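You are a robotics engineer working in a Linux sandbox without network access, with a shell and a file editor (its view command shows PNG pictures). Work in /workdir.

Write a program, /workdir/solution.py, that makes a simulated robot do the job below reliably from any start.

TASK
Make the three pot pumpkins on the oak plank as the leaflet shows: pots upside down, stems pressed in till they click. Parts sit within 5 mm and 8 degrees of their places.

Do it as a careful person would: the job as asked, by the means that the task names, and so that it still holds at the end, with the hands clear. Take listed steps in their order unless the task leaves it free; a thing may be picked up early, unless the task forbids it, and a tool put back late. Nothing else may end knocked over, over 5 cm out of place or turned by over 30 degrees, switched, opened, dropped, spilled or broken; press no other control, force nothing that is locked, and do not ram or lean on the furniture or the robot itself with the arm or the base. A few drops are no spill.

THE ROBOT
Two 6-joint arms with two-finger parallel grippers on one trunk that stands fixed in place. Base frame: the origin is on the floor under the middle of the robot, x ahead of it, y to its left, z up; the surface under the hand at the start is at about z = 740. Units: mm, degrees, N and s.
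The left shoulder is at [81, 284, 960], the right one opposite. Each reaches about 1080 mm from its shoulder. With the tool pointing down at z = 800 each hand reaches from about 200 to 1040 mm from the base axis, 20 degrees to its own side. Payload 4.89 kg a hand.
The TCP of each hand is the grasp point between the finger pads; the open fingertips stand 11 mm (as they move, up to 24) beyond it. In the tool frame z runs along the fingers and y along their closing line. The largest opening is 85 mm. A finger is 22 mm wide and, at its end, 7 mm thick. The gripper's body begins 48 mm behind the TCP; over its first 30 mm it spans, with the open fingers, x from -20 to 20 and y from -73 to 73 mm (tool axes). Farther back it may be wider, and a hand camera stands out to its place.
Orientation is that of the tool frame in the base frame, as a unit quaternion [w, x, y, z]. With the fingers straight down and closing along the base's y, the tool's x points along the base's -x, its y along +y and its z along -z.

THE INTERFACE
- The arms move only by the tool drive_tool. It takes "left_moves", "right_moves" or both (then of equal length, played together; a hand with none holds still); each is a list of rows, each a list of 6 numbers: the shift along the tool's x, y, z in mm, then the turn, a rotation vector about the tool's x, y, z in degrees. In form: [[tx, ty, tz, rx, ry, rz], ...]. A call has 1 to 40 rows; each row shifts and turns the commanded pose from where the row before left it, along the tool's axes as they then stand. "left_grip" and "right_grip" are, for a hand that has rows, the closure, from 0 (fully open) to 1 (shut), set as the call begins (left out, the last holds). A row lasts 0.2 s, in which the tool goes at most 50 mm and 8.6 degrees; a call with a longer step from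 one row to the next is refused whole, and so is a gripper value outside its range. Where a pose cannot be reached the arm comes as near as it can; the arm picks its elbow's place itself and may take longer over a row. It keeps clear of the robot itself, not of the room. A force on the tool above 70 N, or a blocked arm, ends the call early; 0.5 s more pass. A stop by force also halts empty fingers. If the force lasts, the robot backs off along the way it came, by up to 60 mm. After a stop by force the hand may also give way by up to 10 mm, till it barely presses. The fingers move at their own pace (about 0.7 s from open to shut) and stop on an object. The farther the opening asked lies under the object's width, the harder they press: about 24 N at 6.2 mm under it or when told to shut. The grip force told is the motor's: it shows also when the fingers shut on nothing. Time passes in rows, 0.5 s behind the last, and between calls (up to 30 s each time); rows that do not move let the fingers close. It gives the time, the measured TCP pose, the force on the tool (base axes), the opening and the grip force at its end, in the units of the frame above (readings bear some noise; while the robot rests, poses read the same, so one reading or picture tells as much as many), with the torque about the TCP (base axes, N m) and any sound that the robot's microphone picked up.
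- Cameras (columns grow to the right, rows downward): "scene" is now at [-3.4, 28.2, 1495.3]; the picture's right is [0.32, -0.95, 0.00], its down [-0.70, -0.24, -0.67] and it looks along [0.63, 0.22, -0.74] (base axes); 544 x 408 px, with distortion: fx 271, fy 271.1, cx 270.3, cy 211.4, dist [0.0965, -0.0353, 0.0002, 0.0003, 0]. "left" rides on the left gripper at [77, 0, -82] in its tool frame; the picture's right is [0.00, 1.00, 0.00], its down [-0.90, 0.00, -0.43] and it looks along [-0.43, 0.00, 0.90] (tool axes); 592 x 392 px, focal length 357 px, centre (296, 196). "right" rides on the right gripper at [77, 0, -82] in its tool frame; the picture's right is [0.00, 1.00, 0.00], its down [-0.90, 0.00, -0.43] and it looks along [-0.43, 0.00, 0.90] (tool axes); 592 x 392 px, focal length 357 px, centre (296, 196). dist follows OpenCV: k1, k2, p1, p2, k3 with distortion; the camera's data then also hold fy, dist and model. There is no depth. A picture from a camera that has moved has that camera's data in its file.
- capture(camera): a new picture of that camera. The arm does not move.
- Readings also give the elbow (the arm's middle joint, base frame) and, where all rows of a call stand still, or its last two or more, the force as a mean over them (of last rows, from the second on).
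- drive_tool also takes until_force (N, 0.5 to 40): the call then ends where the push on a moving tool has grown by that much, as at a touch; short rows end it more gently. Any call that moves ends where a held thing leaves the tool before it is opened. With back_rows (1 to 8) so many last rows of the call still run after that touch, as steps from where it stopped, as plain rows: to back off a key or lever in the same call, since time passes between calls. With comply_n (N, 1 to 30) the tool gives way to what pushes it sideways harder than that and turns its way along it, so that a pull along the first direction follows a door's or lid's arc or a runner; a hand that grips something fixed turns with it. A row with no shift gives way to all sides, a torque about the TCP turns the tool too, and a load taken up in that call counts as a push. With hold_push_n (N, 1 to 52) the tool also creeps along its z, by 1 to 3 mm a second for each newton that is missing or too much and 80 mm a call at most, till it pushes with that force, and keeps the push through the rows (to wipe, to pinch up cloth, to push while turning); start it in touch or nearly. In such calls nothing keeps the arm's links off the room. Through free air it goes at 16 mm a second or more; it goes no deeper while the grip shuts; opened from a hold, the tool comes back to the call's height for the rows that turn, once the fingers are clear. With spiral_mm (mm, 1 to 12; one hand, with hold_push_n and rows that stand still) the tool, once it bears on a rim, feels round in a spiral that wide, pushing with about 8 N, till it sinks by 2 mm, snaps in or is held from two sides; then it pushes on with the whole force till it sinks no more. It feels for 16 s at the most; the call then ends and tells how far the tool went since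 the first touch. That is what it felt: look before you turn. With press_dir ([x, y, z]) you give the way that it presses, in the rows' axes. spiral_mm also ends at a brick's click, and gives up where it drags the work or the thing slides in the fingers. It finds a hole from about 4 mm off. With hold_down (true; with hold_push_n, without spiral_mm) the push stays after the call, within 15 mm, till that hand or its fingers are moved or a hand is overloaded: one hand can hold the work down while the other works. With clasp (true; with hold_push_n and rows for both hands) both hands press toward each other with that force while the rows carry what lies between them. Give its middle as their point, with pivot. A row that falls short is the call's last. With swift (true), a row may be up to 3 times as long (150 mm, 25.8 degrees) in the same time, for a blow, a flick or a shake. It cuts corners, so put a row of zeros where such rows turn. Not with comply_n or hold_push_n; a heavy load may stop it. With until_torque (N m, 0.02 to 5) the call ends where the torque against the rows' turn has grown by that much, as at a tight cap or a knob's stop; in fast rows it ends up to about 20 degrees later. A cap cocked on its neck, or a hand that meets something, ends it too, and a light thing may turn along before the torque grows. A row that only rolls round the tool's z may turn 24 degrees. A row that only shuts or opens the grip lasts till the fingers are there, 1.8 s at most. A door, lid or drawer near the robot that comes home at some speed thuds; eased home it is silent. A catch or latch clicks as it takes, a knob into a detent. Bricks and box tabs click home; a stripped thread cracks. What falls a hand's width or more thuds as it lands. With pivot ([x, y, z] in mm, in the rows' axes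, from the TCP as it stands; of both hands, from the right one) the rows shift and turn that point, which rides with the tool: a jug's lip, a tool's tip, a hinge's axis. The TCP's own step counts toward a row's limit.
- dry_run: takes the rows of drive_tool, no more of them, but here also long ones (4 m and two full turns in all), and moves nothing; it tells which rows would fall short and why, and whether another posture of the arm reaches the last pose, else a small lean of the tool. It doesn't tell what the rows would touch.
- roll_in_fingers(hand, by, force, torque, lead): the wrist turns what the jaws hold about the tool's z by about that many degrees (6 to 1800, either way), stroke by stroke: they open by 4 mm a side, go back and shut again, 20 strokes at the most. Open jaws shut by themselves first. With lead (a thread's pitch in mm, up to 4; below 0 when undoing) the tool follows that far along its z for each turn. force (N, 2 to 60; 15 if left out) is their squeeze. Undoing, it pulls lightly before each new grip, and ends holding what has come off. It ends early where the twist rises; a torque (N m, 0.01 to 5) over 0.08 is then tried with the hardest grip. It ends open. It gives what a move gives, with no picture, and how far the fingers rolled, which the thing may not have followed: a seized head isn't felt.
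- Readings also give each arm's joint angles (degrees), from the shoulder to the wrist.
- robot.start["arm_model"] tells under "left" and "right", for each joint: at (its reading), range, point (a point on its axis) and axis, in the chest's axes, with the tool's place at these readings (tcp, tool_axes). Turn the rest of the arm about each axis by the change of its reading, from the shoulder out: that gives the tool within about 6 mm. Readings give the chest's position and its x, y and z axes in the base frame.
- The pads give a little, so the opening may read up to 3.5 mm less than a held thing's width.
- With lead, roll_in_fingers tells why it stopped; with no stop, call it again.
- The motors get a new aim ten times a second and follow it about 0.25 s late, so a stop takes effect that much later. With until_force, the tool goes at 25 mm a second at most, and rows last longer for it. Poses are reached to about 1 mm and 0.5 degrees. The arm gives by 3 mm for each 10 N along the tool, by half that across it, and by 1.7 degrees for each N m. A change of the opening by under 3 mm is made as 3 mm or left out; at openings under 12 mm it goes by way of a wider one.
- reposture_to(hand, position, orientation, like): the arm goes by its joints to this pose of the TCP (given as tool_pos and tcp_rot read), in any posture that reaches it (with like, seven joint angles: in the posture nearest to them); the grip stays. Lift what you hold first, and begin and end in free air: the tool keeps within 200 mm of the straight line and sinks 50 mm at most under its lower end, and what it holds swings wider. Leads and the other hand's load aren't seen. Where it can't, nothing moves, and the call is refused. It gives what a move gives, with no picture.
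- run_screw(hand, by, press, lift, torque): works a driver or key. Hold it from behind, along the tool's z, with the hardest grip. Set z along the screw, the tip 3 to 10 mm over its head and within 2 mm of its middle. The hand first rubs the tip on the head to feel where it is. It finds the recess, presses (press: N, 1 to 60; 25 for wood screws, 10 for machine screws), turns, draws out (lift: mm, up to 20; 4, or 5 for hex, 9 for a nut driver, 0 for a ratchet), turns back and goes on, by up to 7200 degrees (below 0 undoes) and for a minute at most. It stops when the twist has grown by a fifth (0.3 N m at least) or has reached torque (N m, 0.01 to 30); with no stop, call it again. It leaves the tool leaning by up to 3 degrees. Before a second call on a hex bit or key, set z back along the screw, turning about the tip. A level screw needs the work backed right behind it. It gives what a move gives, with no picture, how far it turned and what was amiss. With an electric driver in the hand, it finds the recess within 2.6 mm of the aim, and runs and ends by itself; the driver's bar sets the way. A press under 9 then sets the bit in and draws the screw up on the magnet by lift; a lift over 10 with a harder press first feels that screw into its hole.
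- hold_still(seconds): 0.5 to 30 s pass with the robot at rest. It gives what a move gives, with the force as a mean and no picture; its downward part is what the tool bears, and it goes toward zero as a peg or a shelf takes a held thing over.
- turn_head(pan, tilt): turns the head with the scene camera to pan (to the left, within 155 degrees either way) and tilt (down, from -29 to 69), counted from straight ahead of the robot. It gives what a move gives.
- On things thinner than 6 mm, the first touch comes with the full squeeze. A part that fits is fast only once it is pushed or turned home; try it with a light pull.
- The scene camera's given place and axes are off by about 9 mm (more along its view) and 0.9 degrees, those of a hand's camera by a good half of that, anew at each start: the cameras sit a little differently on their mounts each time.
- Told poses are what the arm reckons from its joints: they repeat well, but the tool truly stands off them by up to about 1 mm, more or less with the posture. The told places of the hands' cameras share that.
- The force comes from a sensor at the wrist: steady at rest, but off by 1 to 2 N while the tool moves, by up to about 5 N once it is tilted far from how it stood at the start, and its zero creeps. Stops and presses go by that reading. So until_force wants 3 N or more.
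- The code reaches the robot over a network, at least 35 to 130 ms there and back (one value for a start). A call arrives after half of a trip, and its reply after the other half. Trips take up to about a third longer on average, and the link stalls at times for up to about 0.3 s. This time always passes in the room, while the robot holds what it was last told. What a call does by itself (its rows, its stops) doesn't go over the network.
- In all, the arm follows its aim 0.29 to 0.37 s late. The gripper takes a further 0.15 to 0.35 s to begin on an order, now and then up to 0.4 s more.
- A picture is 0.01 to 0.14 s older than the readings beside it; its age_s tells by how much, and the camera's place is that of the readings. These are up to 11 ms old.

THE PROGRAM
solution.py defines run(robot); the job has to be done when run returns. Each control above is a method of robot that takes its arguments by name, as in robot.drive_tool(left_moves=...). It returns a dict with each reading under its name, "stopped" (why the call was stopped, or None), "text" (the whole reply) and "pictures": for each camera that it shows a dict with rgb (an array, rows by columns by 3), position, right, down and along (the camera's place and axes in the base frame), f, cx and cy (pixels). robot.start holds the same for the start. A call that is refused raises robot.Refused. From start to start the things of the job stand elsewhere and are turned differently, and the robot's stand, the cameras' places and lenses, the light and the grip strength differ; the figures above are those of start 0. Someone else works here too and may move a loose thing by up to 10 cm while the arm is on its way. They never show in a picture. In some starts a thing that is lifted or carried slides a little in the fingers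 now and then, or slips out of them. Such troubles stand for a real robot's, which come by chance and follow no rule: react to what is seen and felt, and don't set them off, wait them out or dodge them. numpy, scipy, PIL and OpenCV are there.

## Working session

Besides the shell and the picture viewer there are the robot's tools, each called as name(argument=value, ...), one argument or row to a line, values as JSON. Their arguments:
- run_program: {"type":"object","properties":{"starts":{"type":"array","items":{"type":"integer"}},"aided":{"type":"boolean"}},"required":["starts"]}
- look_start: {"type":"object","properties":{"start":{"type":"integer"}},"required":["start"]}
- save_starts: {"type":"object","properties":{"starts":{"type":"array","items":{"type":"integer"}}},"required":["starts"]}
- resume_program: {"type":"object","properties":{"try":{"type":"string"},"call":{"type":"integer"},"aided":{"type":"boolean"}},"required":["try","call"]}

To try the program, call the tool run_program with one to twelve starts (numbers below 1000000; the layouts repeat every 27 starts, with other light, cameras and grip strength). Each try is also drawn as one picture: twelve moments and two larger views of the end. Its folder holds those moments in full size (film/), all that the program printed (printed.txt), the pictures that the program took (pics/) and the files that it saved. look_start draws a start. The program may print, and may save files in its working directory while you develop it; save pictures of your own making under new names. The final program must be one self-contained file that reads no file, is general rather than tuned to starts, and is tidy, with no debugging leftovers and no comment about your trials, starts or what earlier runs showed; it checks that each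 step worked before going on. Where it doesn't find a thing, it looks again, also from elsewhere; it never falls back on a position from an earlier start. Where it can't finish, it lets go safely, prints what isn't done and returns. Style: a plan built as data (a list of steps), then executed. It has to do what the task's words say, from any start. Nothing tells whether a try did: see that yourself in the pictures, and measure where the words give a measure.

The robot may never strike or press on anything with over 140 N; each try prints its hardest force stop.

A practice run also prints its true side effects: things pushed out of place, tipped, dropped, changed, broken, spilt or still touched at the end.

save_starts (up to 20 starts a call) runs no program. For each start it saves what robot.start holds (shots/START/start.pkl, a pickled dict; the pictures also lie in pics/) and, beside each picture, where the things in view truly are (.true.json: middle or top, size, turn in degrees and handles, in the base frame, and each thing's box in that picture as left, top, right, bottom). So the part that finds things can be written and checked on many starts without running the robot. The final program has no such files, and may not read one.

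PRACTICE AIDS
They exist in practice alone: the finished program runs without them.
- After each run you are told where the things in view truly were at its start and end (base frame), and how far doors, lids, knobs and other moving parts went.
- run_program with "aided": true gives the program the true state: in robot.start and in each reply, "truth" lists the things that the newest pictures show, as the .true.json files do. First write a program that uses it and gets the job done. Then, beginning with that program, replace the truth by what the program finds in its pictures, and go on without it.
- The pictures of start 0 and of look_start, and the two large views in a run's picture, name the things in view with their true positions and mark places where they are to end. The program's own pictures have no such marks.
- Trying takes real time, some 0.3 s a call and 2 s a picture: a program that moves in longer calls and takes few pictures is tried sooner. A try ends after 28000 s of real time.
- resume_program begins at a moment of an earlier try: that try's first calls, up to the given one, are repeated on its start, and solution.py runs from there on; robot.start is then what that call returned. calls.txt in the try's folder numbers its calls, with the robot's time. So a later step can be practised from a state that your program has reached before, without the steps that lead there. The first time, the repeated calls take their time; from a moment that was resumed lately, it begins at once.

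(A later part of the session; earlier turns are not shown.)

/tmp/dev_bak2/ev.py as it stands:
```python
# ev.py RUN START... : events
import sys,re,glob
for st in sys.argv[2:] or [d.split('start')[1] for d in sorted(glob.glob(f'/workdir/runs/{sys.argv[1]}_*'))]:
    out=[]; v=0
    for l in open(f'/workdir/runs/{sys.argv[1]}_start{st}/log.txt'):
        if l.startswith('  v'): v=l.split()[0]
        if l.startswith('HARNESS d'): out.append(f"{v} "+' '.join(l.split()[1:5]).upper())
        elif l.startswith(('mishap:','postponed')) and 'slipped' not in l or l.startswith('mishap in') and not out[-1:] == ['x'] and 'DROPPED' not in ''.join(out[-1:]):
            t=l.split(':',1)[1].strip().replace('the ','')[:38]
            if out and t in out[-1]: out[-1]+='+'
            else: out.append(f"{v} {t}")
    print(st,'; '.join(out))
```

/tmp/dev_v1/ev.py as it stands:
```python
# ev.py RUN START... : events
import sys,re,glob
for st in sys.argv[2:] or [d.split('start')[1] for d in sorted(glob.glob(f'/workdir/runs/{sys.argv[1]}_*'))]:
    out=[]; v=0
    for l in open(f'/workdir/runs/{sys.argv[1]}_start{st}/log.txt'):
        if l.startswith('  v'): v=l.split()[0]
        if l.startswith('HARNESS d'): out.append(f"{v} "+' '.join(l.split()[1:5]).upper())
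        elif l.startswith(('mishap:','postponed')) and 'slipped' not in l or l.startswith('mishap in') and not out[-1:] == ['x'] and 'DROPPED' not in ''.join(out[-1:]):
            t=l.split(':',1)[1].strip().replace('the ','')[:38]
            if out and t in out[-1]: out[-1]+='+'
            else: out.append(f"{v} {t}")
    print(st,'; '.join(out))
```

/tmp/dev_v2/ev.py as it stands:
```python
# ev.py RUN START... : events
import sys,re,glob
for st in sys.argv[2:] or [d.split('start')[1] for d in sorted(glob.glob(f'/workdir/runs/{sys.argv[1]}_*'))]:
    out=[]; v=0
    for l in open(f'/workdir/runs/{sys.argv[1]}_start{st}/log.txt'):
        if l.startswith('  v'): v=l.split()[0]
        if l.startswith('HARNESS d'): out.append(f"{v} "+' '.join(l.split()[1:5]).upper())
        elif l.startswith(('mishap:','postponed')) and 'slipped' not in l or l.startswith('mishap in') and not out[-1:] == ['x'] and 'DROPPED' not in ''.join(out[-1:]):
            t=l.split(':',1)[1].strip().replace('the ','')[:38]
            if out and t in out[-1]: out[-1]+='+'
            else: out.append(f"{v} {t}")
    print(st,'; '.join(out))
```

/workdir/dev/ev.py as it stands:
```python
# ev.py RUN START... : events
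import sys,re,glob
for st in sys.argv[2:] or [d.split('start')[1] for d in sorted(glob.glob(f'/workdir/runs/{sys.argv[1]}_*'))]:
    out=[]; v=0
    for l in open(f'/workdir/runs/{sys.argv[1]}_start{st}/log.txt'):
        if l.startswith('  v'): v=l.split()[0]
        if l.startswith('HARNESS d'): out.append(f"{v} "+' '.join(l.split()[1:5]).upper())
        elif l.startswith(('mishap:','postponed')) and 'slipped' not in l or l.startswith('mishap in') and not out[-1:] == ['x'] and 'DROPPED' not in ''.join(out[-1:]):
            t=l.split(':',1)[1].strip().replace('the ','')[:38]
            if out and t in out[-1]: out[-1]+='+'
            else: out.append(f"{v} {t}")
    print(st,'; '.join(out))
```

run_program(
  starts=[141,143,144,147,148,149,150,151,152,153,154,155],
)

```text
start 141: the program ran to its end; ended at 1344 s after 508 calls; force stops 0; side effects: none; picture: runs/028_start141/film.png
truly, at the start (base frame, mm): oak display plank middle [793.0, 82.0, 752.0], turned -91.0 degrees; large pumpkin pot middle [616.0, 396.0, 790.0], turned -89.0 degrees; burlap collar middle [575.0, -25.0, 761.0], turned -89.0 degrees; green maple leaf middle [671.0, -23.0, 766.0], turned -89.0 degrees; middle pumpkin pot middle [617.0, 286.0, 784.0], turned -89.0 degrees; burlap collar middle [576.0, -115.0, 761.0], turned -89.0 degrees; yellow maple leaf middle [673.0, -113.0, 766.0], turned -89.0 degrees; little pumpkin pot middle [619.0, 189.0, 778.0], turned -89.0 degrees; burlap collar middle [578.0, -205.0, 761.0], turned -89.0 degrees; red maple leaf middle [674.0, -203.0, 766.0], turned -89.0 degrees; birch twig stem middle [753.0, -182.0, 750.0], turned -56.0 degrees; cork stem middle [739.0, -239.0, 751.0], turned 169.0 degrees; green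 knob stem middle [677.0, -385.0, 752.0], turned -113.0 degrees; pumpkin parts board middle [621.0, 61.0, 755.0], turned -89.0 degrees; burlap square middle [817.0, -202.0, 741.0], its own corners [[755.0, -152.0, 740.0], [770.0, -261.0, 740.0], [878.0, -250.0, 741.0], [864.0, -142.0, 741.0]], 100% lying open
truly, at the end (base frame, mm): oak display plank middle [793.0, 82.0, 752.0], turned -91.0 degrees; large pumpkin pot middle [793.0, 179.0, 799.0], turned -143.0 degrees; burlap collar middle [793.0, 180.0, 844.0], turned 89.0 degrees; green maple leaf middle [779.0, 187.0, 851.0], turned 60.0 degrees; middle pumpkin pot middle [794.0, 70.0, 793.0], turned 127.0 degrees; burlap collar middle [794.0, 70.0, 832.0], turned -91.0 degrees; yellow maple leaf middle [780.0, 65.0, 839.0], turned 110.0 degrees; little pumpkin pot middle [791.0, -26.0, 787.0], turned -141.0 degrees; burlap collar middle [791.0, -26.0, 820.0], turned 89.0 degrees; red maple leaf middle [777.0, -22.0, 827.0], turned 74.0 degrees; birch twig stem middle [793.0, 178.0, 863.0], turned -92.0 degrees; cork stem middle [794.0, 70.0, 848.0], turned 118.0 degrees; green knob stem middle [791.0, -26.0, 834.0], turned 159.0 degrees
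The three pumpkins are made.

start 143: the program ran to its end; ended at 1319 s after 516 calls; force stops 0; side effects: none; picture: runs/028_start143/film.png
truly, at the start (base frame, mm): oak display plank middle [948.0, 280.0, 752.0], turned -90.0 degrees; large pumpkin pot middle [753.0, 649.0, 790.0], turned -90.0 degrees; burlap collar middle [705.0, 230.0, 761.0], turned -90.0 degrees; green maple leaf middle [801.0, 229.0, 766.0], turned -90.0 degrees; middle pumpkin pot middle [752.0, 539.0, 784.0], turned -90.0 degrees; burlap collar middle [704.0, 140.0, 761.0], turned -90.0 degrees; yellow maple leaf middle [801.0, 139.0, 766.0], turned -90.0 degrees; little pumpkin pot middle [752.0, 442.0, 778.0], turned -90.0 degrees; burlap collar middle [704.0, 50.0, 761.0], turned -90.0 degrees; red maple leaf middle [801.0, 49.0, 766.0], turned -90.0 degrees; birch twig stem middle [666.0, -100.0, 749.0], turned 22.0 degrees; cork stem middle [837.0, -156.0, 751.0], turned 154.0 degrees; green knob stem middle [868.0, 2.0, 752.0], turned 101.0 degrees; pumpkin parts board middle [752.0, 314.0, 755.0], turned -90.0 degrees
truly, at the end (base frame, mm): oak display plank middle [948.0, 280.0, 752.0], turned -90.0 degrees; large pumpkin pot middle [949.0, 377.0, 799.0], turned -72.0 degrees; burlap collar middle [948.0, 377.0, 844.0], turned 91.0 degrees; green maple leaf middle [937.0, 384.0, 851.0], turned 60.0 degrees; middle pumpkin pot middle [949.0, 268.0, 793.0], turned -36.0 degrees; burlap collar middle [948.0, 268.0, 832.0], turned 88.0 degrees; yellow maple leaf middle [935.0, 263.0, 839.0], turned 110.0 degrees; little pumpkin pot middle [948.0, 173.0, 787.0], turned -55.0 degrees; burlap collar middle [948.0, 173.0, 820.0], turned -90.0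 degrees; red maple leaf middle [933.0, 177.0, 827.0], turned 75.0 degrees; birch twig stem middle [949.0, 376.0, 863.0], turned -90.0 degrees; cork stem middle [949.0, 268.0, 848.0], turned -75.0 degrees; green knob stem middle [948.0, 173.0, 834.0], turned 141.0 degrees
The three pumpkins are made.

start 144: the program ran to its end; ended at 1163 s after 474 calls; force stops 0; side effects: none; picture: runs/028_start144/film.png
truly, at the start (base frame, mm): oak display plank middle [848.0, 180.0, 752.0], turned -90.0 degrees; large pumpkin pot middle [661.0, 517.0, 790.0], turned -89.0 degrees; burlap collar middle [621.0, 96.0, 761.0], turned -89.0 degrees; green maple leaf middle [717.0, 98.0, 766.0], turned -89.0 degrees; middle pumpkin pot middle [663.0, 407.0, 784.0], turned -89.0 degrees; burlap collar middle [623.0, 6.0, 761.0], turned -89.0 degrees; yellow maple leaf middle [719.0, 8.0, 766.0], turned -89.0 degrees; little pumpkin pot middle [664.0, 310.0, 778.0], turned -89.0 degrees; burlap collar middle [624.0, -84.0, 761.0], turned -89.0 degrees; red maple leaf middle [721.0, -82.0, 766.0], turned -89.0 degrees; birch twig stem middle [765.0, -243.0, 749.0], turned 51.0 degrees; cork stem middle [705.0, -266.0, 751.0], turned 50.0 degrees; green knob stem middle [575.0, -239.0, 752.0], turned -164.0 degrees; pumpkin parts board middle [666.0, 182.0, 755.0], turned -89.0 degrees; burlap square middle [867.0, -102.0, 741.0], its own corners [[805.0, -52.0, 740.0], [820.0, -161.0, 740.0], [928.0, -150.0, 741.0], [914.0, -42.0, 741.0]], 100% lying open; cabinet handle middle [855.0, 475.0, 758.0], turned -78.0 degrees
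truly, at the end (base frame, mm): oak display plank middle [848.0, 180.0, 752.0], turned -90.0 degrees; large pumpkin pot middle [848.0, 277.0, 799.0], turned -179.0 degrees; burlap collar middle [847.0, 277.0, 844.0], turned 88.0 degrees; green maple leaf middle [834.0, 284.0, 851.0], turned 60.0 degrees; middle pumpkin pot middle [848.0, 167.0, 793.0], turned -75.0 degrees; burlap collar middle [849.0, 168.0, 832.0], turned 90.0 degrees; yellow maple leaf middle [835.0, 162.0, 839.0], turned 111.0 degrees; little pumpkin pot middle [848.0, 72.0, 787.0], turned -56.0 degrees; burlap collar middle [849.0, 72.0, 820.0], turned 90.0 degrees; red maple leaf middle [833.0, 75.0, 827.0], turned 75.0 degrees; birch twig stem middle [848.0, 275.0, 863.0], turned -90.0 degrees; cork stem middle [848.0, 167.0, 848.0], turned 91.0 degrees; green knob stem middle [848.0, 72.0, 834.0], turned 165.0 degrees
truly, parts that move: glue gun switch slides from 0 (shut) to 12 (open) mm: 0 at the start, 0 to 0 on the way, 0 at the end; glue gun trigger turns from 0 (shut) to 18 (open) degrees: -0 at the start, -0 to -0 on the way, -0 at the end
The three pumpkins are made.

start 147: the program ran to its end; ended at 1263 s after 494 calls; force stops 0; side effects: none; picture: runs/028_start147/film.png
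truly, at the start (base frame, mm): oak display plank middle [898.0, 180.0, 752.0], turned -90.0 degrees; large pumpkin pot middle [733.0, 562.0, 790.0], turned -91.0 degrees; burlap collar middle [679.0, 143.0, 761.0], turned -91.0 degrees; green maple leaf middle [775.0, 141.0, 766.0], turned -91.0 degrees; middle pumpkin pot middle [731.0, 452.0, 784.0], turned -91.0 degrees; burlap collar middle [677.0, 53.0, 761.0], turned -91.0 degrees; yellow maple leaf middle [773.0, 51.0, 766.0], turned -91.0 degrees; little pumpkin pot middle [729.0, 355.0, 778.0], turned -91.0 degrees; burlap collar middle [675.0, -37.0, 761.0], turned -91.0 degrees; red maple leaf middle [772.0, -39.0, 766.0], turned -91.0 degrees; birch twig stem middle [756.0, -207.0, 749.0], turned -107.0 degrees; cork stem middle [812.0, -199.0, 751.0], turned -65.0 degrees; green knob stem middle [703.0, -184.0, 755.0], turned -10.0 degrees; pumpkin parts board middle [727.0, 227.0, 755.0], turned -91.0 degrees; burlap square middle [917.0, -102.0, 741.0], its own corners [[855.0, -52.0, 740.0], [870.0, -161.0, 740.0], [978.0, -150.0, 741.0], [964.0, -42.0, 741.0]], 100% lying open
truly, at the end (base frame, mm): oak display plank middle [898.0, 180.0, 752.0], turned -90.0 degrees; large pumpkin pot middle [898.0, 278.0, 799.0], turned -180.0 degrees; burlap collar middle [898.0, 278.0, 844.0], turned 90.0 degrees; green maple leaf middle [886.0, 285.0, 851.0], turned 60.0 degrees; middle pumpkin pot middle [897.0, 168.0, 793.0], turned -142.0 degrees; burlap collar middle [898.0, 167.0, 832.0], turned 89.0 degrees; yellow maple leaf middle [883.0, 163.0, 839.0], turned 110.0 degrees; little pumpkin pot middle [898.0, 72.0, 787.0], turned -145.0 degrees; burlap collar middle [898.0, 72.0, 820.0], turned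 88.0 degrees; red maple leaf middle [884.0, 75.0, 827.0], turned 75.0 degrees; birch twig stem middle [898.0, 276.0, 863.0], turned -91.0 degrees; cork stem middle [897.0, 168.0, 848.0], turned 66.0 degrees; green knob stem middle [898.0, 72.0, 834.0], turned 153.0 degrees
truly, parts that move: glue gun switch slides from 0 (shut) to 12 (open) mm: 0 at the start, 0 to 0 on the way, 0 at the end; glue gun trigger turns from 0 (shut) to 18 (open) degrees: -0 at the start, -0 to -0 on the way, -0 at the end
The three pumpkins are made.

start 148: the program ran to its end; ended at 1325 s after 524 calls; force stops 0; side effects: none; picture: runs/028_start148/film.png
truly, at the start (base frame, mm): oak display plank middle [941.0, 241.0, 752.0], turned -91.0 degrees; large pumpkin pot middle [773.0, 595.0, 790.0], turned -92.0 degrees; burlap collar middle [715.0, 176.0, 761.0], turned -92.0 degrees; green maple leaf middle [812.0, 173.0, 766.0], turned -92.0 degrees; middle pumpkin pot middle [771.0, 485.0, 784.0], turned -92.0 degrees; burlap collar middle [713.0, 86.0, 761.0], turned -92.0 degrees; yellow maple leaf middle [809.0, 83.0, 766.0], turned -92.0 degrees; little pumpkin pot middle [768.0, 388.0, 778.0], turned -92.0 degrees; burlap collar middle [711.0, -4.0, 761.0], turned -92.0 degrees; red maple leaf middle [807.0, -6.0, 766.0], turned -92.0 degrees; birch twig stem middle [689.0, -169.0, 749.0], turned 77.0 degrees; cork stem middle [889.0, -144.0, 751.0], turned -25.0 degrees; green knob stem middle [871.0, -105.0, 755.0], turned -81.0 degrees; pumpkin parts board middle [765.0, 260.0, 755.0], turned -92.0 degrees
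truly, at the end (base frame, mm): oak display plank middle [942.0, 240.0, 752.0], turned -91.0 degrees; large pumpkin pot middle [945.0, 338.0, 799.0], turned -174.0 degrees; burlap collar middle [945.0, 338.0, 844.0], turned 89.0 degrees; green maple leaf middle [933.0, 345.0, 851.0], turned 59.0 degrees; middle pumpkin pot middle [944.0, 226.0, 793.0], turned -54.0 degrees; burlap collar middle [944.0, 226.0, 832.0], turned 89.0 degrees; yellow maple leaf middle [932.0, 221.0, 839.0], turned 109.0 degrees; little pumpkin pot middle [939.0, 133.0, 787.0], turned -91.0 degrees; burlap collar middle [939.0, 133.0, 820.0], turned -92.0 degrees; red maple leaf middle [924.0, 137.0, 827.0], turned 74.0 degrees; birch twig stem middle [945.0, 336.0, 863.0], turned -92.0 degrees; cork stem middle [944.0, 226.0, 848.0], turned 130.0 degrees; green knob stem middle [939.0, 133.0, 834.0], turned 176.0 degrees
truly, parts that move: glue gun trigger turns from 0 (shut) to 18 (open) degrees: -0 at the start, -0 to -0 on the way, -0 at the end
The three pumpkins are made.

start 149: the program ran to its end; ended at 1439 s after 586 calls; force stops 0; side effects: none; picture: runs/028_start149/film.png
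truly, at the start (base frame, mm): oak display plank middle [948.0, 130.0, 752.0], turned -90.0 degrees; large pumpkin pot middle [763.0, 500.0, 790.0], turned -88.0 degrees; burlap collar middle [729.0, 78.0, 761.0], turned -88.0 degrees; green maple leaf middle [825.0, 81.0, 766.0], turned -88.0 degrees; middle pumpkin pot middle [766.0, 390.0, 784.0], turned -88.0 degrees; burlap collar middle [731.0, -12.0, 761.0], turned -88.0 degrees; yellow maple leaf middle [828.0, -9.0, 766.0], turned -88.0 degrees; little pumpkin pot middle [769.0, 293.0, 778.0], turned -88.0 degrees; burlap collar middle [734.0, -102.0, 761.0], turned -88.0 degrees; red maple leaf middle [830.0, -99.0, 766.0], turned -88.0 degrees; birch twig stem middle [876.0, -292.0, 749.0], turned -120.0 degrees; cork stem middle [889.0, -151.0, 751.0], turned 11.0 degrees; green knob stem middle [645.0, -218.0, 752.0], turned -176.0 degrees; pumpkin parts board middle [773.0, 165.0, 755.0], turned -88.0 degrees
truly, at the end (base frame, mm): oak display plank middle [948.0, 130.0, 752.0], turned -90.0 degrees; large pumpkin pot middle [948.0, 227.0, 799.0], turned -120.0 degrees; burlap collar middle [948.0, 227.0, 844.0], turned 90.0 degrees; green maple leaf middle [935.0, 234.0, 851.0], turned 60.0 degrees; middle pumpkin pot middle [949.0, 117.0, 793.0], turned -35.0 degrees; burlap collar middle [949.0, 117.0, 832.0], turned -90.0 degrees; yellow maple leaf middle [935.0, 111.0, 839.0], turned 110.0 degrees; little pumpkin pot middle [950.0, 21.0, 787.0], turned -22.0 degrees; burlap collar middle [951.0, 21.0, 820.0], turned -89.0 degrees; red maple leaf middle [935.0, 25.0, 827.0], turned 76.0 degrees; birch twig stem middle [948.0, 226.0, 863.0], turned -91.0 degrees; cork stem middle [949.0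, 117.0, 848.0], turned 45.0 degrees; green knob stem middle [950.0, 21.0, 834.0], turned 8.0 degrees
truly, parts that move: glue gun switch slides from 0 (shut) to 12 (open) mm: 0 at the start, 0 to 0 on the way, 0 at the end; glue gun trigger turns from 0 (shut) to 18 (open) degrees: -0 at the start, -0 to -0 on the way, -0 at the end
The three pumpkins are made.

start 150: the program ran to its end; ended at 1339 s after 539 calls; force stops 0; side effects: none; picture: runs/028_start150/film.png
truly, at the start (base frame, mm): oak display plank middle [998.0, 130.0, 752.0], turned -90.0 degrees; large pumpkin pot middle [827.0, 484.0, 790.0], turned -90.0 degrees; burlap collar middle [780.0, 64.0, 761.0], turned -90.0 degrees; green maple leaf middle [877.0, 64.0, 766.0], turned -90.0 degrees; middle pumpkin pot middle [827.0, 374.0, 784.0], turned -90.0 degrees; burlap collar middle [780.0, -26.0, 761.0], turned -90.0 degrees; yellow maple leaf middle [877.0, -26.0, 766.0], turned -90.0 degrees; little pumpkin pot middle [827.0, 277.0, 778.0], turned -90.0 degrees; burlap collar middle [781.0, -116.0, 761.0], turned -90.0 degrees; red maple leaf middle [877.0, -116.0, 766.0], turned -90.0 degrees; birch twig stem middle [878.0, -298.0, 749.0], turned 17.0 degrees; cork stem middle [700.0, -70.0, 751.0], turned 146.0 degrees; green knob stem middle [743.0, -291.0, 752.0], turned 4.0 degrees; pumpkin parts board middle [827.0, 149.0, 755.0], turned -90.0 degrees
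truly, at the end (base frame, mm): oak display plank middle [998.0, 130.0, 752.0], turned -90.0 degrees; large pumpkin pot middle [999.0, 227.0, 799.0], turned 125.0 degrees; burlap collar middle [998.0, 228.0, 844.0], turned -91.0 degrees; green maple leaf middle [986.0, 236.0, 851.0], turned 60.0 degrees; middle pumpkin pot middle [998.0, 118.0, 793.0], turned -5.0 degrees; burlap collar middle [997.0, 117.0, 832.0], turned -90.0 degrees; yellow maple leaf middle [984.0, 113.0, 839.0], turned 110.0 degrees; little pumpkin pot middle [998.0, 23.0, 787.0], turned -110.0 degrees; burlap collar middle [998.0, 23.0, 820.0], turned -91.0 degrees; red maple leaf middle [984.0, 27.0, 827.0], turned 74.0 degrees; birch twig stem middle [999.0, 226.0, 863.0], turned -90.0 degrees; cork stem middle [998.0, 118.0, 848.0], turned 49.0 degrees; green knob stem middle [998.0, 23.0, 834.0], turned -140.0 degrees
truly, parts that move: glue gun trigger turns from 0 (shut) to 18 (open) degrees: -0 at the start, -0 to -0 on the way, -0 at the end
The three pumpkins are made.

start 151: the program ran to its end; ended at 1493 s after 550 calls; force stops 0; side effects: none; picture: runs/028_start151/film.png
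truly, at the start (base frame, mm): oak display plank middle [798.0, 80.0, 752.0], turned -90.0 degrees; large pumpkin pot middle [627.0, 435.0, 790.0], turned -92.0 degrees; burlap collar middle [568.0, 16.0, 761.0], turned -92.0 degrees; green maple leaf middle [664.0, 13.0, 766.0], turned -92.0 degrees; middle pumpkin pot middle [623.0, 325.0, 784.0], turned -92.0 degrees; burlap collar middle [565.0, -74.0, 761.0], turned -92.0 degrees; yellow maple leaf middle [662.0, -77.0, 766.0], turned -92.0 degrees; little pumpkin pot middle [621.0, 228.0, 778.0], turned -92.0 degrees; burlap collar middle [563.0, -164.0, 761.0], turned -92.0 degrees; red maple leaf middle [659.0, -167.0, 766.0], turned -92.0 degrees; birch twig stem middle [680.0, -315.0, 749.0], turned 104.0 degrees; cork stem middle [612.0, -358.0, 751.0], turned -132.0 degrees; green knob stem middle [630.0, -281.0, 761.0], turned 22.0 degrees; pumpkin parts board middle [617.0, 100.0, 755.0], turned -92.0 degrees
truly, at the end (base frame, mm): oak display plank middle [798.0, 80.0, 752.0], turned -90.0 degrees; large pumpkin pot middle [798.0, 177.0, 799.0], turned 3.0 degrees; burlap collar middle [797.0, 178.0, 844.0], turned 90.0 degrees; green maple leaf middle [784.0, 185.0, 851.0], turned 60.0 degrees; middle pumpkin pot middle [798.0, 67.0, 793.0], turned -49.0 degrees; burlap collar middle [799.0, 66.0, 832.0], turned -90.0 degrees; yellow maple leaf middle [785.0, 61.0, 839.0], turned 110.0 degrees; little pumpkin pot middle [799.0, -27.0, 787.0], turned -62.0 degrees; burlap collar middle [800.0, -28.0, 820.0], turned 88.0 degrees; red maple leaf middle [785.0, -24.0, 827.0], turned 75.0 degrees; birch twig stem middle [798.0, 176.0, 863.0], turned -90.0 degrees; cork stem middle [798.0, 67.0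, 848.0], turned 29.0 degrees; green knob stem middle [799.0, -27.0, 834.0], turned -163.0 degrees
truly, parts that move: glue gun trigger turns from 0 (shut) to 18 (open) degrees: -0 at the start, -0 to -0 on the way, -0 at the end
The three pumpkins are made.

start 152: the program ran to its end; ended at 1255 s after 492 calls; force stops 0; side effects: none; picture: runs/028_start152/film.png
truly, at the start (base frame, mm): oak display plank middle [790.0, 85.0, 752.0], turned -88.0 degrees; large pumpkin pot middle [610.0, 399.0, 790.0], turned -89.0 degrees; burlap collar middle [569.0, -22.0, 761.0], turned -89.0 degrees; green maple leaf middle [666.0, -20.0, 766.0], turned -89.0 degrees; middle pumpkin pot middle [612.0, 289.0, 784.0], turned -89.0 degrees; burlap collar middle [570.0, -112.0, 761.0], turned -89.0 degrees; yellow maple leaf middle [667.0, -110.0, 766.0], turned -89.0 degrees; little pumpkin pot middle [613.0, 192.0, 778.0], turned -89.0 degrees; burlap collar middle [572.0, -202.0, 761.0], turned -89.0 degrees; red maple leaf middle [668.0, -200.0, 766.0], turned -89.0 degrees; birch twig stem middle [573.0, -357.0, 749.0], turned -107.0 degrees; cork stem middle [748.0, -252.0, 751.0], turned 35.0 degrees; green knob stem middle [666.0, -347.0, 755.0], turned -171.0 degrees; pumpkin parts board middle [615.0, 64.0, 755.0], turned -89.0 degrees; burlap square middle [817.0, -202.0, 741.0], its own corners [[755.0, -152.0, 740.0], [770.0, -261.0, 740.0], [878.0, -250.0, 741.0], [864.0, -142.0, 741.0]], 100% lying open; cabinet handle middle [805.0, 375.0, 758.0], turned -78.0 degrees
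truly, at the end (base frame, mm): oak display plank middle [790.0, 85.0, 752.0], turned -88.0 degrees; large pumpkin pot middle [786.0, 184.0, 799.0], turned 127.0 degrees; burlap collar middle [787.0, 184.0, 844.0], turned 90.0 degrees; green maple leaf middle [773.0, 192.0, 851.0], turned 62.0 degrees; middle pumpkin pot middle [790.0, 73.0, 793.0], turned -80.0 degrees; burlap collar middle [791.0, 73.0, 832.0], turned -87.0 degrees; yellow maple leaf middle [776.0, 67.0, 839.0], turned 113.0 degrees; little pumpkin pot middle [795.0, -21.0, 787.0], turned -88.0 degrees; burlap collar middle [795.0, -21.0, 820.0], turned 90.0 degrees; red maple leaf middle [783.0, -18.0, 827.0], turned 76.0 degrees; birch twig stem middle [787.0, 183.0, 863.0], turned -88.0 degrees; cork stem middle [790.0, 73.0, 848.0], turned -171.0 degrees; green knob stem middle [795.0, -21.0, 834.0], turned 161.0 degrees
truly, parts that move: glue gun trigger turns from 0 (shut) to 18 (open) degrees: -0 at the start, -0 to -0 on the way, -0 at the end
The three pumpkins are made.

start 153: the program ran to its end; ended at 1215 s after 493 calls; force stops 0; side effects: none; picture: runs/028_start153/film.png
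truly, at the start (base frame, mm): oak display plank middle [948.0, 180.0, 752.0], turned -90.0 degrees; large pumpkin pot middle [765.0, 498.0, 790.0], turned -89.0 degrees; burlap collar middle [721.0, 77.0, 761.0], turned -89.0 degrees; green maple leaf middle [818.0, 78.0, 766.0], turned -89.0 degrees; middle pumpkin pot middle [766.0, 388.0, 784.0], turned -89.0 degrees; burlap collar middle [722.0, -13.0, 761.0], turned -89.0 degrees; yellow maple leaf middle [819.0, -12.0, 766.0], turned -89.0 degrees; little pumpkin pot middle [766.0, 291.0, 778.0], turned -89.0 degrees; burlap collar middle [723.0, -103.0, 761.0], turned -89.0 degrees; red maple leaf middle [820.0, -102.0, 766.0], turned -89.0 degrees; birch twig stem middle [651.0, -206.0, 749.0], turned -161.0 degrees; cork stem middle [899.0, -58.0, 751.0], turned -42.0 degrees; green knob stem middle [834.0, -287.0, 752.0], turned 101.0 degrees; pumpkin parts board middle [768.0, 163.0, 755.0], turned -89.0 degrees
truly, at the end (base frame, mm): oak display plank middle [948.0, 180.0, 752.0], turned -90.0 degrees; large pumpkin pot middle [948.0, 279.0, 799.0], turned -84.0 degrees; burlap collar middle [947.0, 279.0, 844.0], turned 90.0 degrees; green maple leaf middle [935.0, 287.0, 851.0], turned 60.0 degrees; middle pumpkin pot middle [946.0, 167.0, 793.0], turned -123.0 degrees; burlap collar middle [947.0, 167.0, 832.0], turned 88.0 degrees; yellow maple leaf middle [932.0, 161.0, 839.0], turned 111.0 degrees; little pumpkin pot middle [948.0, 72.0, 787.0], turned -122.0 degrees; burlap collar middle [948.0, 72.0, 820.0], turned -95.0 degrees; red maple leaf middle [933.0, 76.0, 827.0], turned 75.0 degrees; birch twig stem middle [948.0, 278.0, 863.0], turned -90.0 degrees; cork stem middle [946.0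, 167.0, 848.0], turned 137.0 degrees; green knob stem middle [948.0, 72.0, 834.0], turned -22.0 degrees
The three pumpkins are made.

start 154: the program ran to its end; ended at 1210 s after 492 calls; force stops 0; side effects: none; picture: runs/028_start154/film.png
truly, at the start (base frame, mm): oak display plank middle [948.0, 180.0, 752.0], turned -90.0 degrees; large pumpkin pot middle [767.0, 521.0, 790.0], turned -89.0 degrees; burlap collar middle [728.0, 101.0, 761.0], turned -89.0 degrees; green maple leaf middle [824.0, 102.0, 766.0], turned -89.0 degrees; middle pumpkin pot middle [769.0, 411.0, 784.0], turned -89.0 degrees; burlap collar middle [729.0, 11.0, 761.0], turned -89.0 degrees; yellow maple leaf middle [826.0, 12.0, 766.0], turned -89.0 degrees; little pumpkin pot middle [771.0, 314.0, 778.0], turned -89.0 degrees; burlap collar middle [731.0, -79.0, 761.0], turned -89.0 degrees; red maple leaf middle [827.0, -78.0, 766.0], turned -89.0 degrees; birch twig stem middle [655.0, 83.0, 749.0], turned -14.0 degrees; cork stem middle [645.0, -19.0, 751.0], turned -128.0 degrees; green knob stem middle [695.0, -236.0, 752.0], turned -27.0 degrees; pumpkin parts board middle [773.0, 186.0, 755.0], turned -89.0 degrees
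truly, at the end (base frame, mm): oak display plank middle [948.0, 180.0, 752.0], turned -90.0 degrees; large pumpkin pot middle [948.0, 277.0, 799.0], turned -42.0 degrees; burlap collar middle [948.0, 277.0, 844.0], turned 89.0 degrees; green maple leaf middle [936.0, 285.0, 851.0], turned 60.0 degrees; middle pumpkin pot middle [947.0, 168.0, 793.0], turned -25.0 degrees; yellow maple leaf middle [933.0, 162.0, 839.0], turned 110.0 degrees; little pumpkin pot middle [948.0, 72.0, 787.0], turned 28.0 degrees; red maple leaf middle [934.0, 76.0, 827.0], turned 75.0 degrees; birch twig stem middle [948.0, 276.0, 863.0], turned -91.0 degrees; cork stem middle [947.0, 168.0, 848.0], turned -43.0 degrees; green knob stem middle [948.0, 72.0, 834.0], turned 122.0 degrees
truly, parts that move: glue gun trigger turns from 0 (shut) to 18 (open) degrees: -0 at the start, -0 to -0 on the way, -0 at the end
The three pumpkins are made.

start 155: the program ran to its end; ended at 1338 s after 498 calls; force stops 0; side effects: none; picture: runs/028_start155/film.png
truly, at the start (base frame, mm): oak display plank middle [848.0, 230.0, 752.0], turned -90.0 degrees; large pumpkin pot middle [675.0, 565.0, 790.0], turned -90.0 degrees; burlap collar middle [628.0, 145.0, 761.0], turned -90.0 degrees; green maple leaf middle [724.0, 145.0, 766.0], turned -90.0 degrees; middle pumpkin pot middle [675.0, 455.0, 784.0], turned -90.0 degrees; burlap collar middle [628.0, 55.0, 761.0], turned -90.0 degrees; yellow maple leaf middle [724.0, 55.0, 766.0], turned -90.0 degrees; little pumpkin pot middle [675.0, 358.0, 778.0], turned -90.0 degrees; burlap collar middle [628.0, -35.0, 761.0], turned -90.0 degrees; red maple leaf middle [724.0, -35.0, 766.0], turned -90.0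 degrees; birch twig stem middle [563.0, -51.0, 749.0], turned 11.0 degrees; cork stem middle [806.0, -126.0, 751.0], turned 160.0 degrees; green knob stem middle [567.0, -105.0, 752.0], turned 154.0 degrees; cabinet handle middle [855.0, 525.0, 758.0], turned -78.0 degrees; pumpkin parts board middle [675.0, 230.0, 755.0], turned -90.0 degrees; cabinet knob middle [965.0, 490.0, 756.0], turned -90.0 degrees
truly, at the end (base frame, mm): oak display plank middle [848.0, 230.0, 752.0], turned -90.0 degrees; large pumpkin pot middle [850.0, 327.0, 799.0], turned 127.0 degrees; burlap collar middle [850.0, 327.0, 844.0], turned 90.0 degrees; green maple leaf middle [838.0, 334.0, 851.0], turned 60.0 degrees; middle pumpkin pot middle [846.0, 217.0, 793.0], turned -148.0 degrees; burlap collar middle [846.0, 217.0, 832.0], turned 90.0 degrees; yellow maple leaf middle [832.0, 211.0, 839.0], turned 112.0 degrees; little pumpkin pot middle [849.0, 123.0, 787.0], turned -128.0 degrees; burlap collar middle [849.0, 123.0, 820.0], turned 90.0 degrees; red maple leaf middle [833.0, 126.0, 827.0], turned 75.0 degrees; birch twig stem middle [850.0, 326.0, 863.0], turned -91.0 degrees; cork stem middle [846.0, 217.0, 848.0], turned 25.0 degrees; green knob stem middle [849.0, 123.0, 834.0], turned -164.0 degrees
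truly, parts that move: glue gun trigger turns from 0 (shut) to 18 (open) degrees: -0 at the start, -0 to -0 on the way, -0 at the end
The three pumpkins are made.
```

```bash
cd /workdir && python3 dev/ev.py 028 2>&1 | tail -60; grep "hold.*birch\|rolled" runs/028_*/log.txt | head -60
```

```text
141 v32 middle pot is not where it was; v144 there is too little room round cork st
143 v141 cork stem is not where it was
144 
147 
148 v41 middle pot slipped out of fingers; v86 third collar is not where it was
149 v27 large pot met something on its way dow; v159 there is too little room round cork st
150 
151 v32 middle pot is not where it was; v125 there is too little room round birch s; v142 there is too little room round knob st
152 v139 there is too little room round cork st
153 
154 
155 v116 there is too little room round birch s; v133 there is too little room round knob st
runs/028_start141/log.txt:hold birch stem m=0.60 e=0.70 n=89 at [ 753.7 -180.9  778.8] tilt 94 yaw -61 change [-1.7  1.3  0.5  0.4  1.5  5.9]
runs/028_start141/log.txt:hold birch stem m=0.59 e=0.68 n=90 at [ 565.1 -290.2  811. ] tilt 1 yaw -134 change [-0.4  0.7  0.1  0.1 -0.3 -0.1]
runs/028_start141/log.txt:hold birch stem m=0.20 e=0.67 n=104 at [ 565.  -291.6  812.9] tilt 0 yaw -135 change [-0.1  0.1  0.1  0.1  0.3  0.3]
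runs/028_start141/log.txt:hold birch stem m=0.46 e=0.67 n=108 at [791.2 177.9 889.8] tilt 1 yaw -90 change [ 0.5 -0.2  0.1  0.2  0.3 -0.8]
runs/028_start141/log.txt:hold birch stem m=0.36 e=0.67 n=87 at [792.6 177.8 864.1] tilt 0 yaw -91 change [-0.6  0.1  0.2 -0.2 -0.   0.2]
runs/028_start143/log.txt:hold birch stem m=0.60 e=0.61 n=103 at [ 665.7 -100.9  778.5] tilt 87 yaw 25 change [-0.6  0.6  0.6 -0.7  0.7  0.4]
runs/028_start143/log.txt:hold birch stem m=0.71 e=0.72 n=104 at [690.7 -36.3 812.7] tilt 1 yaw 75 change [-0.5  0.1 -0.5 -0.3  0.   0.3]
runs/028_start143/log.txt:hold birch stem m=0.53 e=0.55 n=118 at [689.6 -33.4 813.6] tilt 2 yaw 75 change [-0.2  0.3  0.  -0.   1.5  0.2]
runs/028_start143/log.txt:hold birch stem m=0.56 e=0.63 n=117 at [947.5 375.5 891.1] tilt 1 yaw -89 change [ 1.3  0.1 -0.6 -0.  -0.  -0.7]
runs/028_start143/log.txt:hold birch stem m=0.50 e=0.66 n=91 at [948.9 375.5 864.7] tilt 0 yaw -90 change [ 0.1  0.  -0.2  0.1 -0.1 -0.1]
runs/028_start144/log.txt:hold birch stem m=0.55 e=0.68 n=114 at [ 764.5 -244.6  777.5] tilt 87 yaw 50 change [-0.1 -0.   0.7  2.6  0.  -0.6]
runs/028_start144/log.txt:hold birch stem m=0.58 e=0.64 n=96 at [ 609.6 -169.7  812. ] tilt 0 yaw -89 change [ 0.2  1.1 -0.  -0.   0.1 -0.2]
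runs/028_start144/log.txt:hold birch stem m=0.40 e=0.67 n=94 at [ 610.9 -169.8  811.7] tilt 1 yaw -89 change [-0.7 -0.6  0.7 -0.7  1.1 -0. ]
runs/028_start144/log.txt:hold birch stem m=0.49 e=0.64 n=99 at [846.1 275.5 891.1] tilt 0 yaw -90 change [-0.  -0.3 -0.4  0.   0.   0.2]
runs/028_start144/log.txt:hold birch stem m=0.44 e=0.68 n=83 at [847.5 275.3 863.8] tilt 1 yaw -90 change [ 0.1  0.3  0.   0.  -0.3  0.1]
runs/028_start147/log.txt:hold birch stem m=0.53 e=0.61 n=94 at [ 754.3 -205.6  779.1] tilt 87 yaw -108 change [-0.7  0.   0.5  0.7  0.4 -0.6]
runs/028_start147/log.txt:hold birch stem m=0.52 e=0.64 n=95 at [ 658.8 -120.3  812.5] tilt 0 yaw 120 change [ 0.6 -0.3 -0.5  0.4 -0.  -0.6]
runs/028_start147/log.txt:hold birch stem m=0.58 e=0.67 n=89 at [ 660.3 -121.1  812.5] tilt 1 yaw 120 change [-0.2 -0.1  0.7  0.1  0.9 -0.4]
runs/028_start147/log.txt:hold birch stem m=0.52 e=0.70 n=91 at [898.6 275.7 890.9] tilt 0 yaw -89 change [-0.6  0.8 -0.1  0.1  0.1 -0.4]
runs/028_start147/log.txt:hold birch stem m=0.44 e=0.68 n=79 at [898.9 276.5 863.4] tilt 1 yaw -90 change [ 0.4 -0.3 -0.2 -0.1 -0.3  0.3]
runs/028_start148/log.txt:hold birch stem m=0.44 e=0.56 n=79 at [ 689.  -168.1  779.1] tilt 90 yaw 81 change [-1.4 -1.2  0.8 -1.3  1.3 -4. ]
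runs/028_start148/log.txt:hold birch stem m=0.64 e=0.72 n=91 at [694.8 -86.4 811. ] tilt 1 yaw 57 change [-0.8 -1.5  1.3 -1.3 -0.2  0.3]
runs/028_start148/log.txt:hold birch stem m=0.59 e=0.62 n=98 at [697.1 -87.7 812.7] tilt 2 yaw 56 change [-0.  -0.6  0.  -0.   1.6  0.3]
runs/028_start148/log.txt:hold birch stem m=0.55 e=0.70 n=101 at [945.3 336.1 890.8] tilt 1 yaw -90 change [-0.2  1.3 -0.4  0.2  0.1 -1.4]
runs/028_start148/log.txt:hold birch stem m=0.45 e=0.74 n=79 at [945.1 336.3 864.2] tilt 0 yaw -92 change [-0.1  0.1  0.3 -0.1 -0.1 -0.3]
runs/028_start149/log.txt:hold birch stem m=0.62 e=0.64 n=125 at [ 876.5 -292.1  778.8] tilt 87 yaw -122 change [-0.2 -0.7  1.4  1.3  0.3 -1.1]
runs/028_start149/log.txt:hold birch stem m=0.63 e=0.66 n=108 at [ 725.7 -185.7  812.1] tilt 0 yaw 107 change [-0.5  1.4 -0.5  0.7  0.2 -0.2]
runs/028_start149/log.txt:hold birch stem m=0.57 e=0.66 n=88 at [ 723.9 -186.7  812.9] tilt 1 yaw 107 change [ 0.4 -0.6 -0.5 -0.5  0.9 -1.2]
runs/028_start149/log.txt:hold birch stem m=0.42 e=0.51 n=89 at [947.3 224.6 891.3] tilt 0 yaw -96 change [-1.1 -0.5 -0.2 -1.9  0.2  5.8]
runs/028_start149/log.txt:hold wide birch stem m=0.56 e=0.69 n=88 at [947.1 224.7 891.1] tilt 1 yaw -110 change [-0.8 -1.2  0.  -4.5 -0.3 19.8]
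runs/028_start149/log.txt:hold birch stem m=0.57 e=0.68 n=90 at [ 722.  -186.9  811.5] tilt 0 yaw -133 change [ 0.2 -0.1  0.5 -0.2  0.  -0.2]
runs/028_start149/log.txt:hold birch stem m=0.24 e=0.66 n=100 at [ 723.6 -188.9  814. ] tilt 3 yaw -132 change [ 0.1  1.3 -1.6  2.4  0.5 -1.1]
runs/028_start149/log.txt:hold birch stem m=0.55 e=0.68 n=96 at [946.9 226.6 890.9] tilt 0 yaw -89 change [ 0.3 -0.3 -0.2  0.4  0.4 -0.3]
runs/028_start149/log.txt:hold birch stem m=0.42 e=0.66 n=76 at [947.4 226.5 864.9] tilt 1 yaw -91 change [ 0.5 -0.  -0.3 -0.3 -0.6  0.6]
runs/028_start150/log.txt:hold birch stem m=0.48 e=0.74 n=82 at [ 877.9 -298.2  777.9] tilt 89 yaw 19 change [ 0.4 -0.   0.9  0.7  0.1 -3.1]
runs/028_start150/log.txt:hold birch stem m=0.53 e=0.68 n=83 at [ 767.8 -200.9  811.2] tilt 1 yaw -90 change [-0.4 -1.1 -0.2 -0.5 -0.3 -0.3]
runs/028_start150/log.txt:hold birch stem m=0.46 e=0.69 n=95 at [ 766.5 -203.6  811.7] tilt 3 yaw -90 change [-1.8  0.1  1.3  0.4  2.5 -0.4]
runs/028_start150/log.txt:hold birch stem m=0.51 e=0.68 n=96 at [997.8 227.1 890.9] tilt 0 yaw -90 change [ 0.3  0.1 -0.3  0.4  0.2  0.2]
runs/028_start150/log.txt:hold birch stem m=0.34 e=0.74 n=72 at [998.  226.1 863.4] tilt 0 yaw -90 change [ 0.4  0.  -0.2 -0.   0.1  0.1]
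runs/028_start151/log.txt:hold birch stem m=0.41 e=0.43 n=97 at [ 679.5 -317.   780. ] tilt 94 yaw 108 change [ 0.9 -1.6 -0.1 -0.9  0.2 -3.9]
runs/028_start151/log.txt:hold wide birch stem m=0.52 e=0.59 n=91 at [ 681.3 -317.5  779.3] tilt 93 yaw 109 change [-0.6 -2.4  1.1  0.   0.5 -6.2]
runs/028_start151/log.txt:hold birch stem m=0.54 e=0.72 n=81 at [ 548.8 -247.9  810.3] tilt 1 yaw 13 change [-0.6  0.9 -1.4 -0.4  0.7 -0.1]
runs/028_start151/log.txt:hold birch stem m=0.49 e=0.59 n=88 at [ 546.2 -247.8  813.4] tilt 1 yaw 4 change [ 0.3  0.3 -0.1  0.1 -1.1  0.2]
runs/028_start151/log.txt:hold birch stem m=0.43 e=0.66 n=83 at [796.7 176.  891.5] tilt 0 yaw -90 change [-0.  -0.3 -0.4 -0.  -0.2 -0.1]
runs/028_start151/log.txt:hold birch stem m=0.40 e=0.70 n=72 at [797.6 176.9 864.5] tilt 0 yaw -90 change [ 0.1  0.1  0.6  0.1 -0.1  0. ]
runs/028_start152/log.txt:hold birch stem m=0.38 e=0.62 n=76 at [ 573.  -356.1  780.9] tilt 91 yaw -102 change [ 1.2  1.6  0.1  1.7 -0.9 -5.3]
runs/028_start152/log.txt:hold birch stem m=0.54 e=0.80 n=88 at [ 559.  -286.1  813. ] tilt 1 yaw 76 change [-0.4  0.5  0.3  0.1  0.3 -1. ]
runs/028_start152/log.txt:hold birch stem m=0.61 e=0.62 n=111 at [ 560.6 -286.8  813.9] tilt 0 yaw 76 change [-0.3 -1.  -0.1 -0.1  0.5  0.1]
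runs/028_start152/log.txt:hold birch stem m=0.60 e=0.70 n=92 at [787.7 185.1 890.9] tilt 1 yaw -99 change [ 0.7  0.2  0.9 -2.7  0.8 10.7]
runs/028_start152/log.txt:hold birch stem m=0.57 e=0.71 n=93 at [787.  182.6 892.1] tilt 0 yaw -89 change [-0.2  0.1  0.1 -0.4 -0.1  1. ]
runs/028_start152/log.txt:hold birch stem m=0.58 e=0.71 n=88 at [786.7 183.3 864.5] tilt 1 yaw -87 change [ 0.1 -0.1  0.  -0.1 -0.3  0.1]
runs/028_start153/log.txt:hold birch stem m=0.54 e=0.62 n=90 at [ 651.  -207.8  778.2] tilt 88 yaw -163 change [-0.7 -0.3  0.6 -1.1  0.6  2.8]
runs/028_start153/log.txt:hold birch stem m=0.55 e=0.65 n=92 at [ 710.3 -189.5  813. ] tilt 0 yaw -45 change [ 0.2  1.4  0.4 -0.3 -0.  -0.4]
runs/028_start153/log.txt:hold birch stem m=0.59 e=0.61 n=103 at [ 709.9 -188.8  812.6] tilt 1 yaw -46 change [-0.6 -0.7  0.  -0.1  1.1  0.5]
runs/028_start153/log.txt:hold birch stem m=0.60 e=0.71 n=98 at [947.7 277.2 890. ] tilt 0 yaw -89 change [ 0.1  0.6  0.3 -0.  -0.3 -0.9]
runs/028_start153/log.txt:hold birch stem m=0.47 e=0.73 n=77 at [947.8 277.9 863.4] tilt 0 yaw -89 change [ 0.1 -0.   0.2 -0.  -0.  -0.3]
runs/028_start154/log.txt:hold birch stem m=0.43 e=0.74 n=74 at [653.6  82.3 778.7] tilt 89 yaw -12 change [ 0.1 -0.8  0.7  0.5  0.3 -4.3]
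runs/028_start154/log.txt:hold birch stem m=0.56 e=0.74 n=77 at [ 721.9 -165.4  810.9] tilt 0 yaw -29 change [ 0.5  0.5  0.2 -0.1 -0.2 -0.2]
runs/028_start154/log.txt:hold birch stem m=0.61 e=0.62 n=102 at [ 719.3 -167.   813.2] tilt 1 yaw -29 change [ 0.  -0.7 -0.7 -0.4  1.   0.1]
runs/028_start154/log.txt:hold birch stem m=0.52 e=0.71 n=94 at [948.1 274.3 892.1] tilt 1 yaw -90 change [ 0.1  0.5 -0.5 -0.  -0.4 -0.4]
```

```bash
cd /workdir && cat dev/build.sh && cat dev/tidy.py && wc -l dev/p*.py solution.py
```

```text
#!/bin/bash
# usage: build.sh dev|final [extra files]
cd /workdir/dev
if [ "$1" = final ]; then cat p[1-9]*.py | grep -v '# DEV' > ../solution.py; python3 tidy.py; else shift; cat p[1-9]*.py d_notes.py "$@" > ../solution.py; fi
python3 -m py_compile ../solution.py && wc -l ../solution.py
import re
p='/workdir/solution.py'
s=open(p).read()
def rep(a,b):
    global s
    assert s.count(a)==1,(a,s.count(a))
    s=s.replace(a,b)
rep('''        view = View(self.robot.capture(camera=arm.name)["pictures"][arm.name], arm)
        return view
''','''        return View(self.robot.capture(camera=arm.name)["pictures"][arm.name], arm)
''')
rep('''            except (Mishap, Stuck) as trouble:
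                if not any(''','''            except (Mishap, Stuck):
                if not any(''')
rep('''            except (Mishap, Stuck) as trouble:
                handler.let_go()''','''            except (Mishap, Stuck):
                handler.let_go()''')
s=re.sub(r'\n+(# -{10,} \w)', r'\n\n\n\1', s)
s=s.replace('import Rotation\n\n\n#','import Rotation\n\n#')
open(p,'w').write(s)
   308 dev/p1_geo.py
    76 dev/p2a_hand.py
   179 dev/p2b_kit.py
   207 dev/p3_fit.py
    35 dev/p3b_calib.py
   182 dev/p4_arm.py
   332 dev/p5_bench.py
   182 dev/p6_plan.py
   352 dev/p7_work.py
    13 dev/pm.py
  1887 solution.py
  3753 total
```

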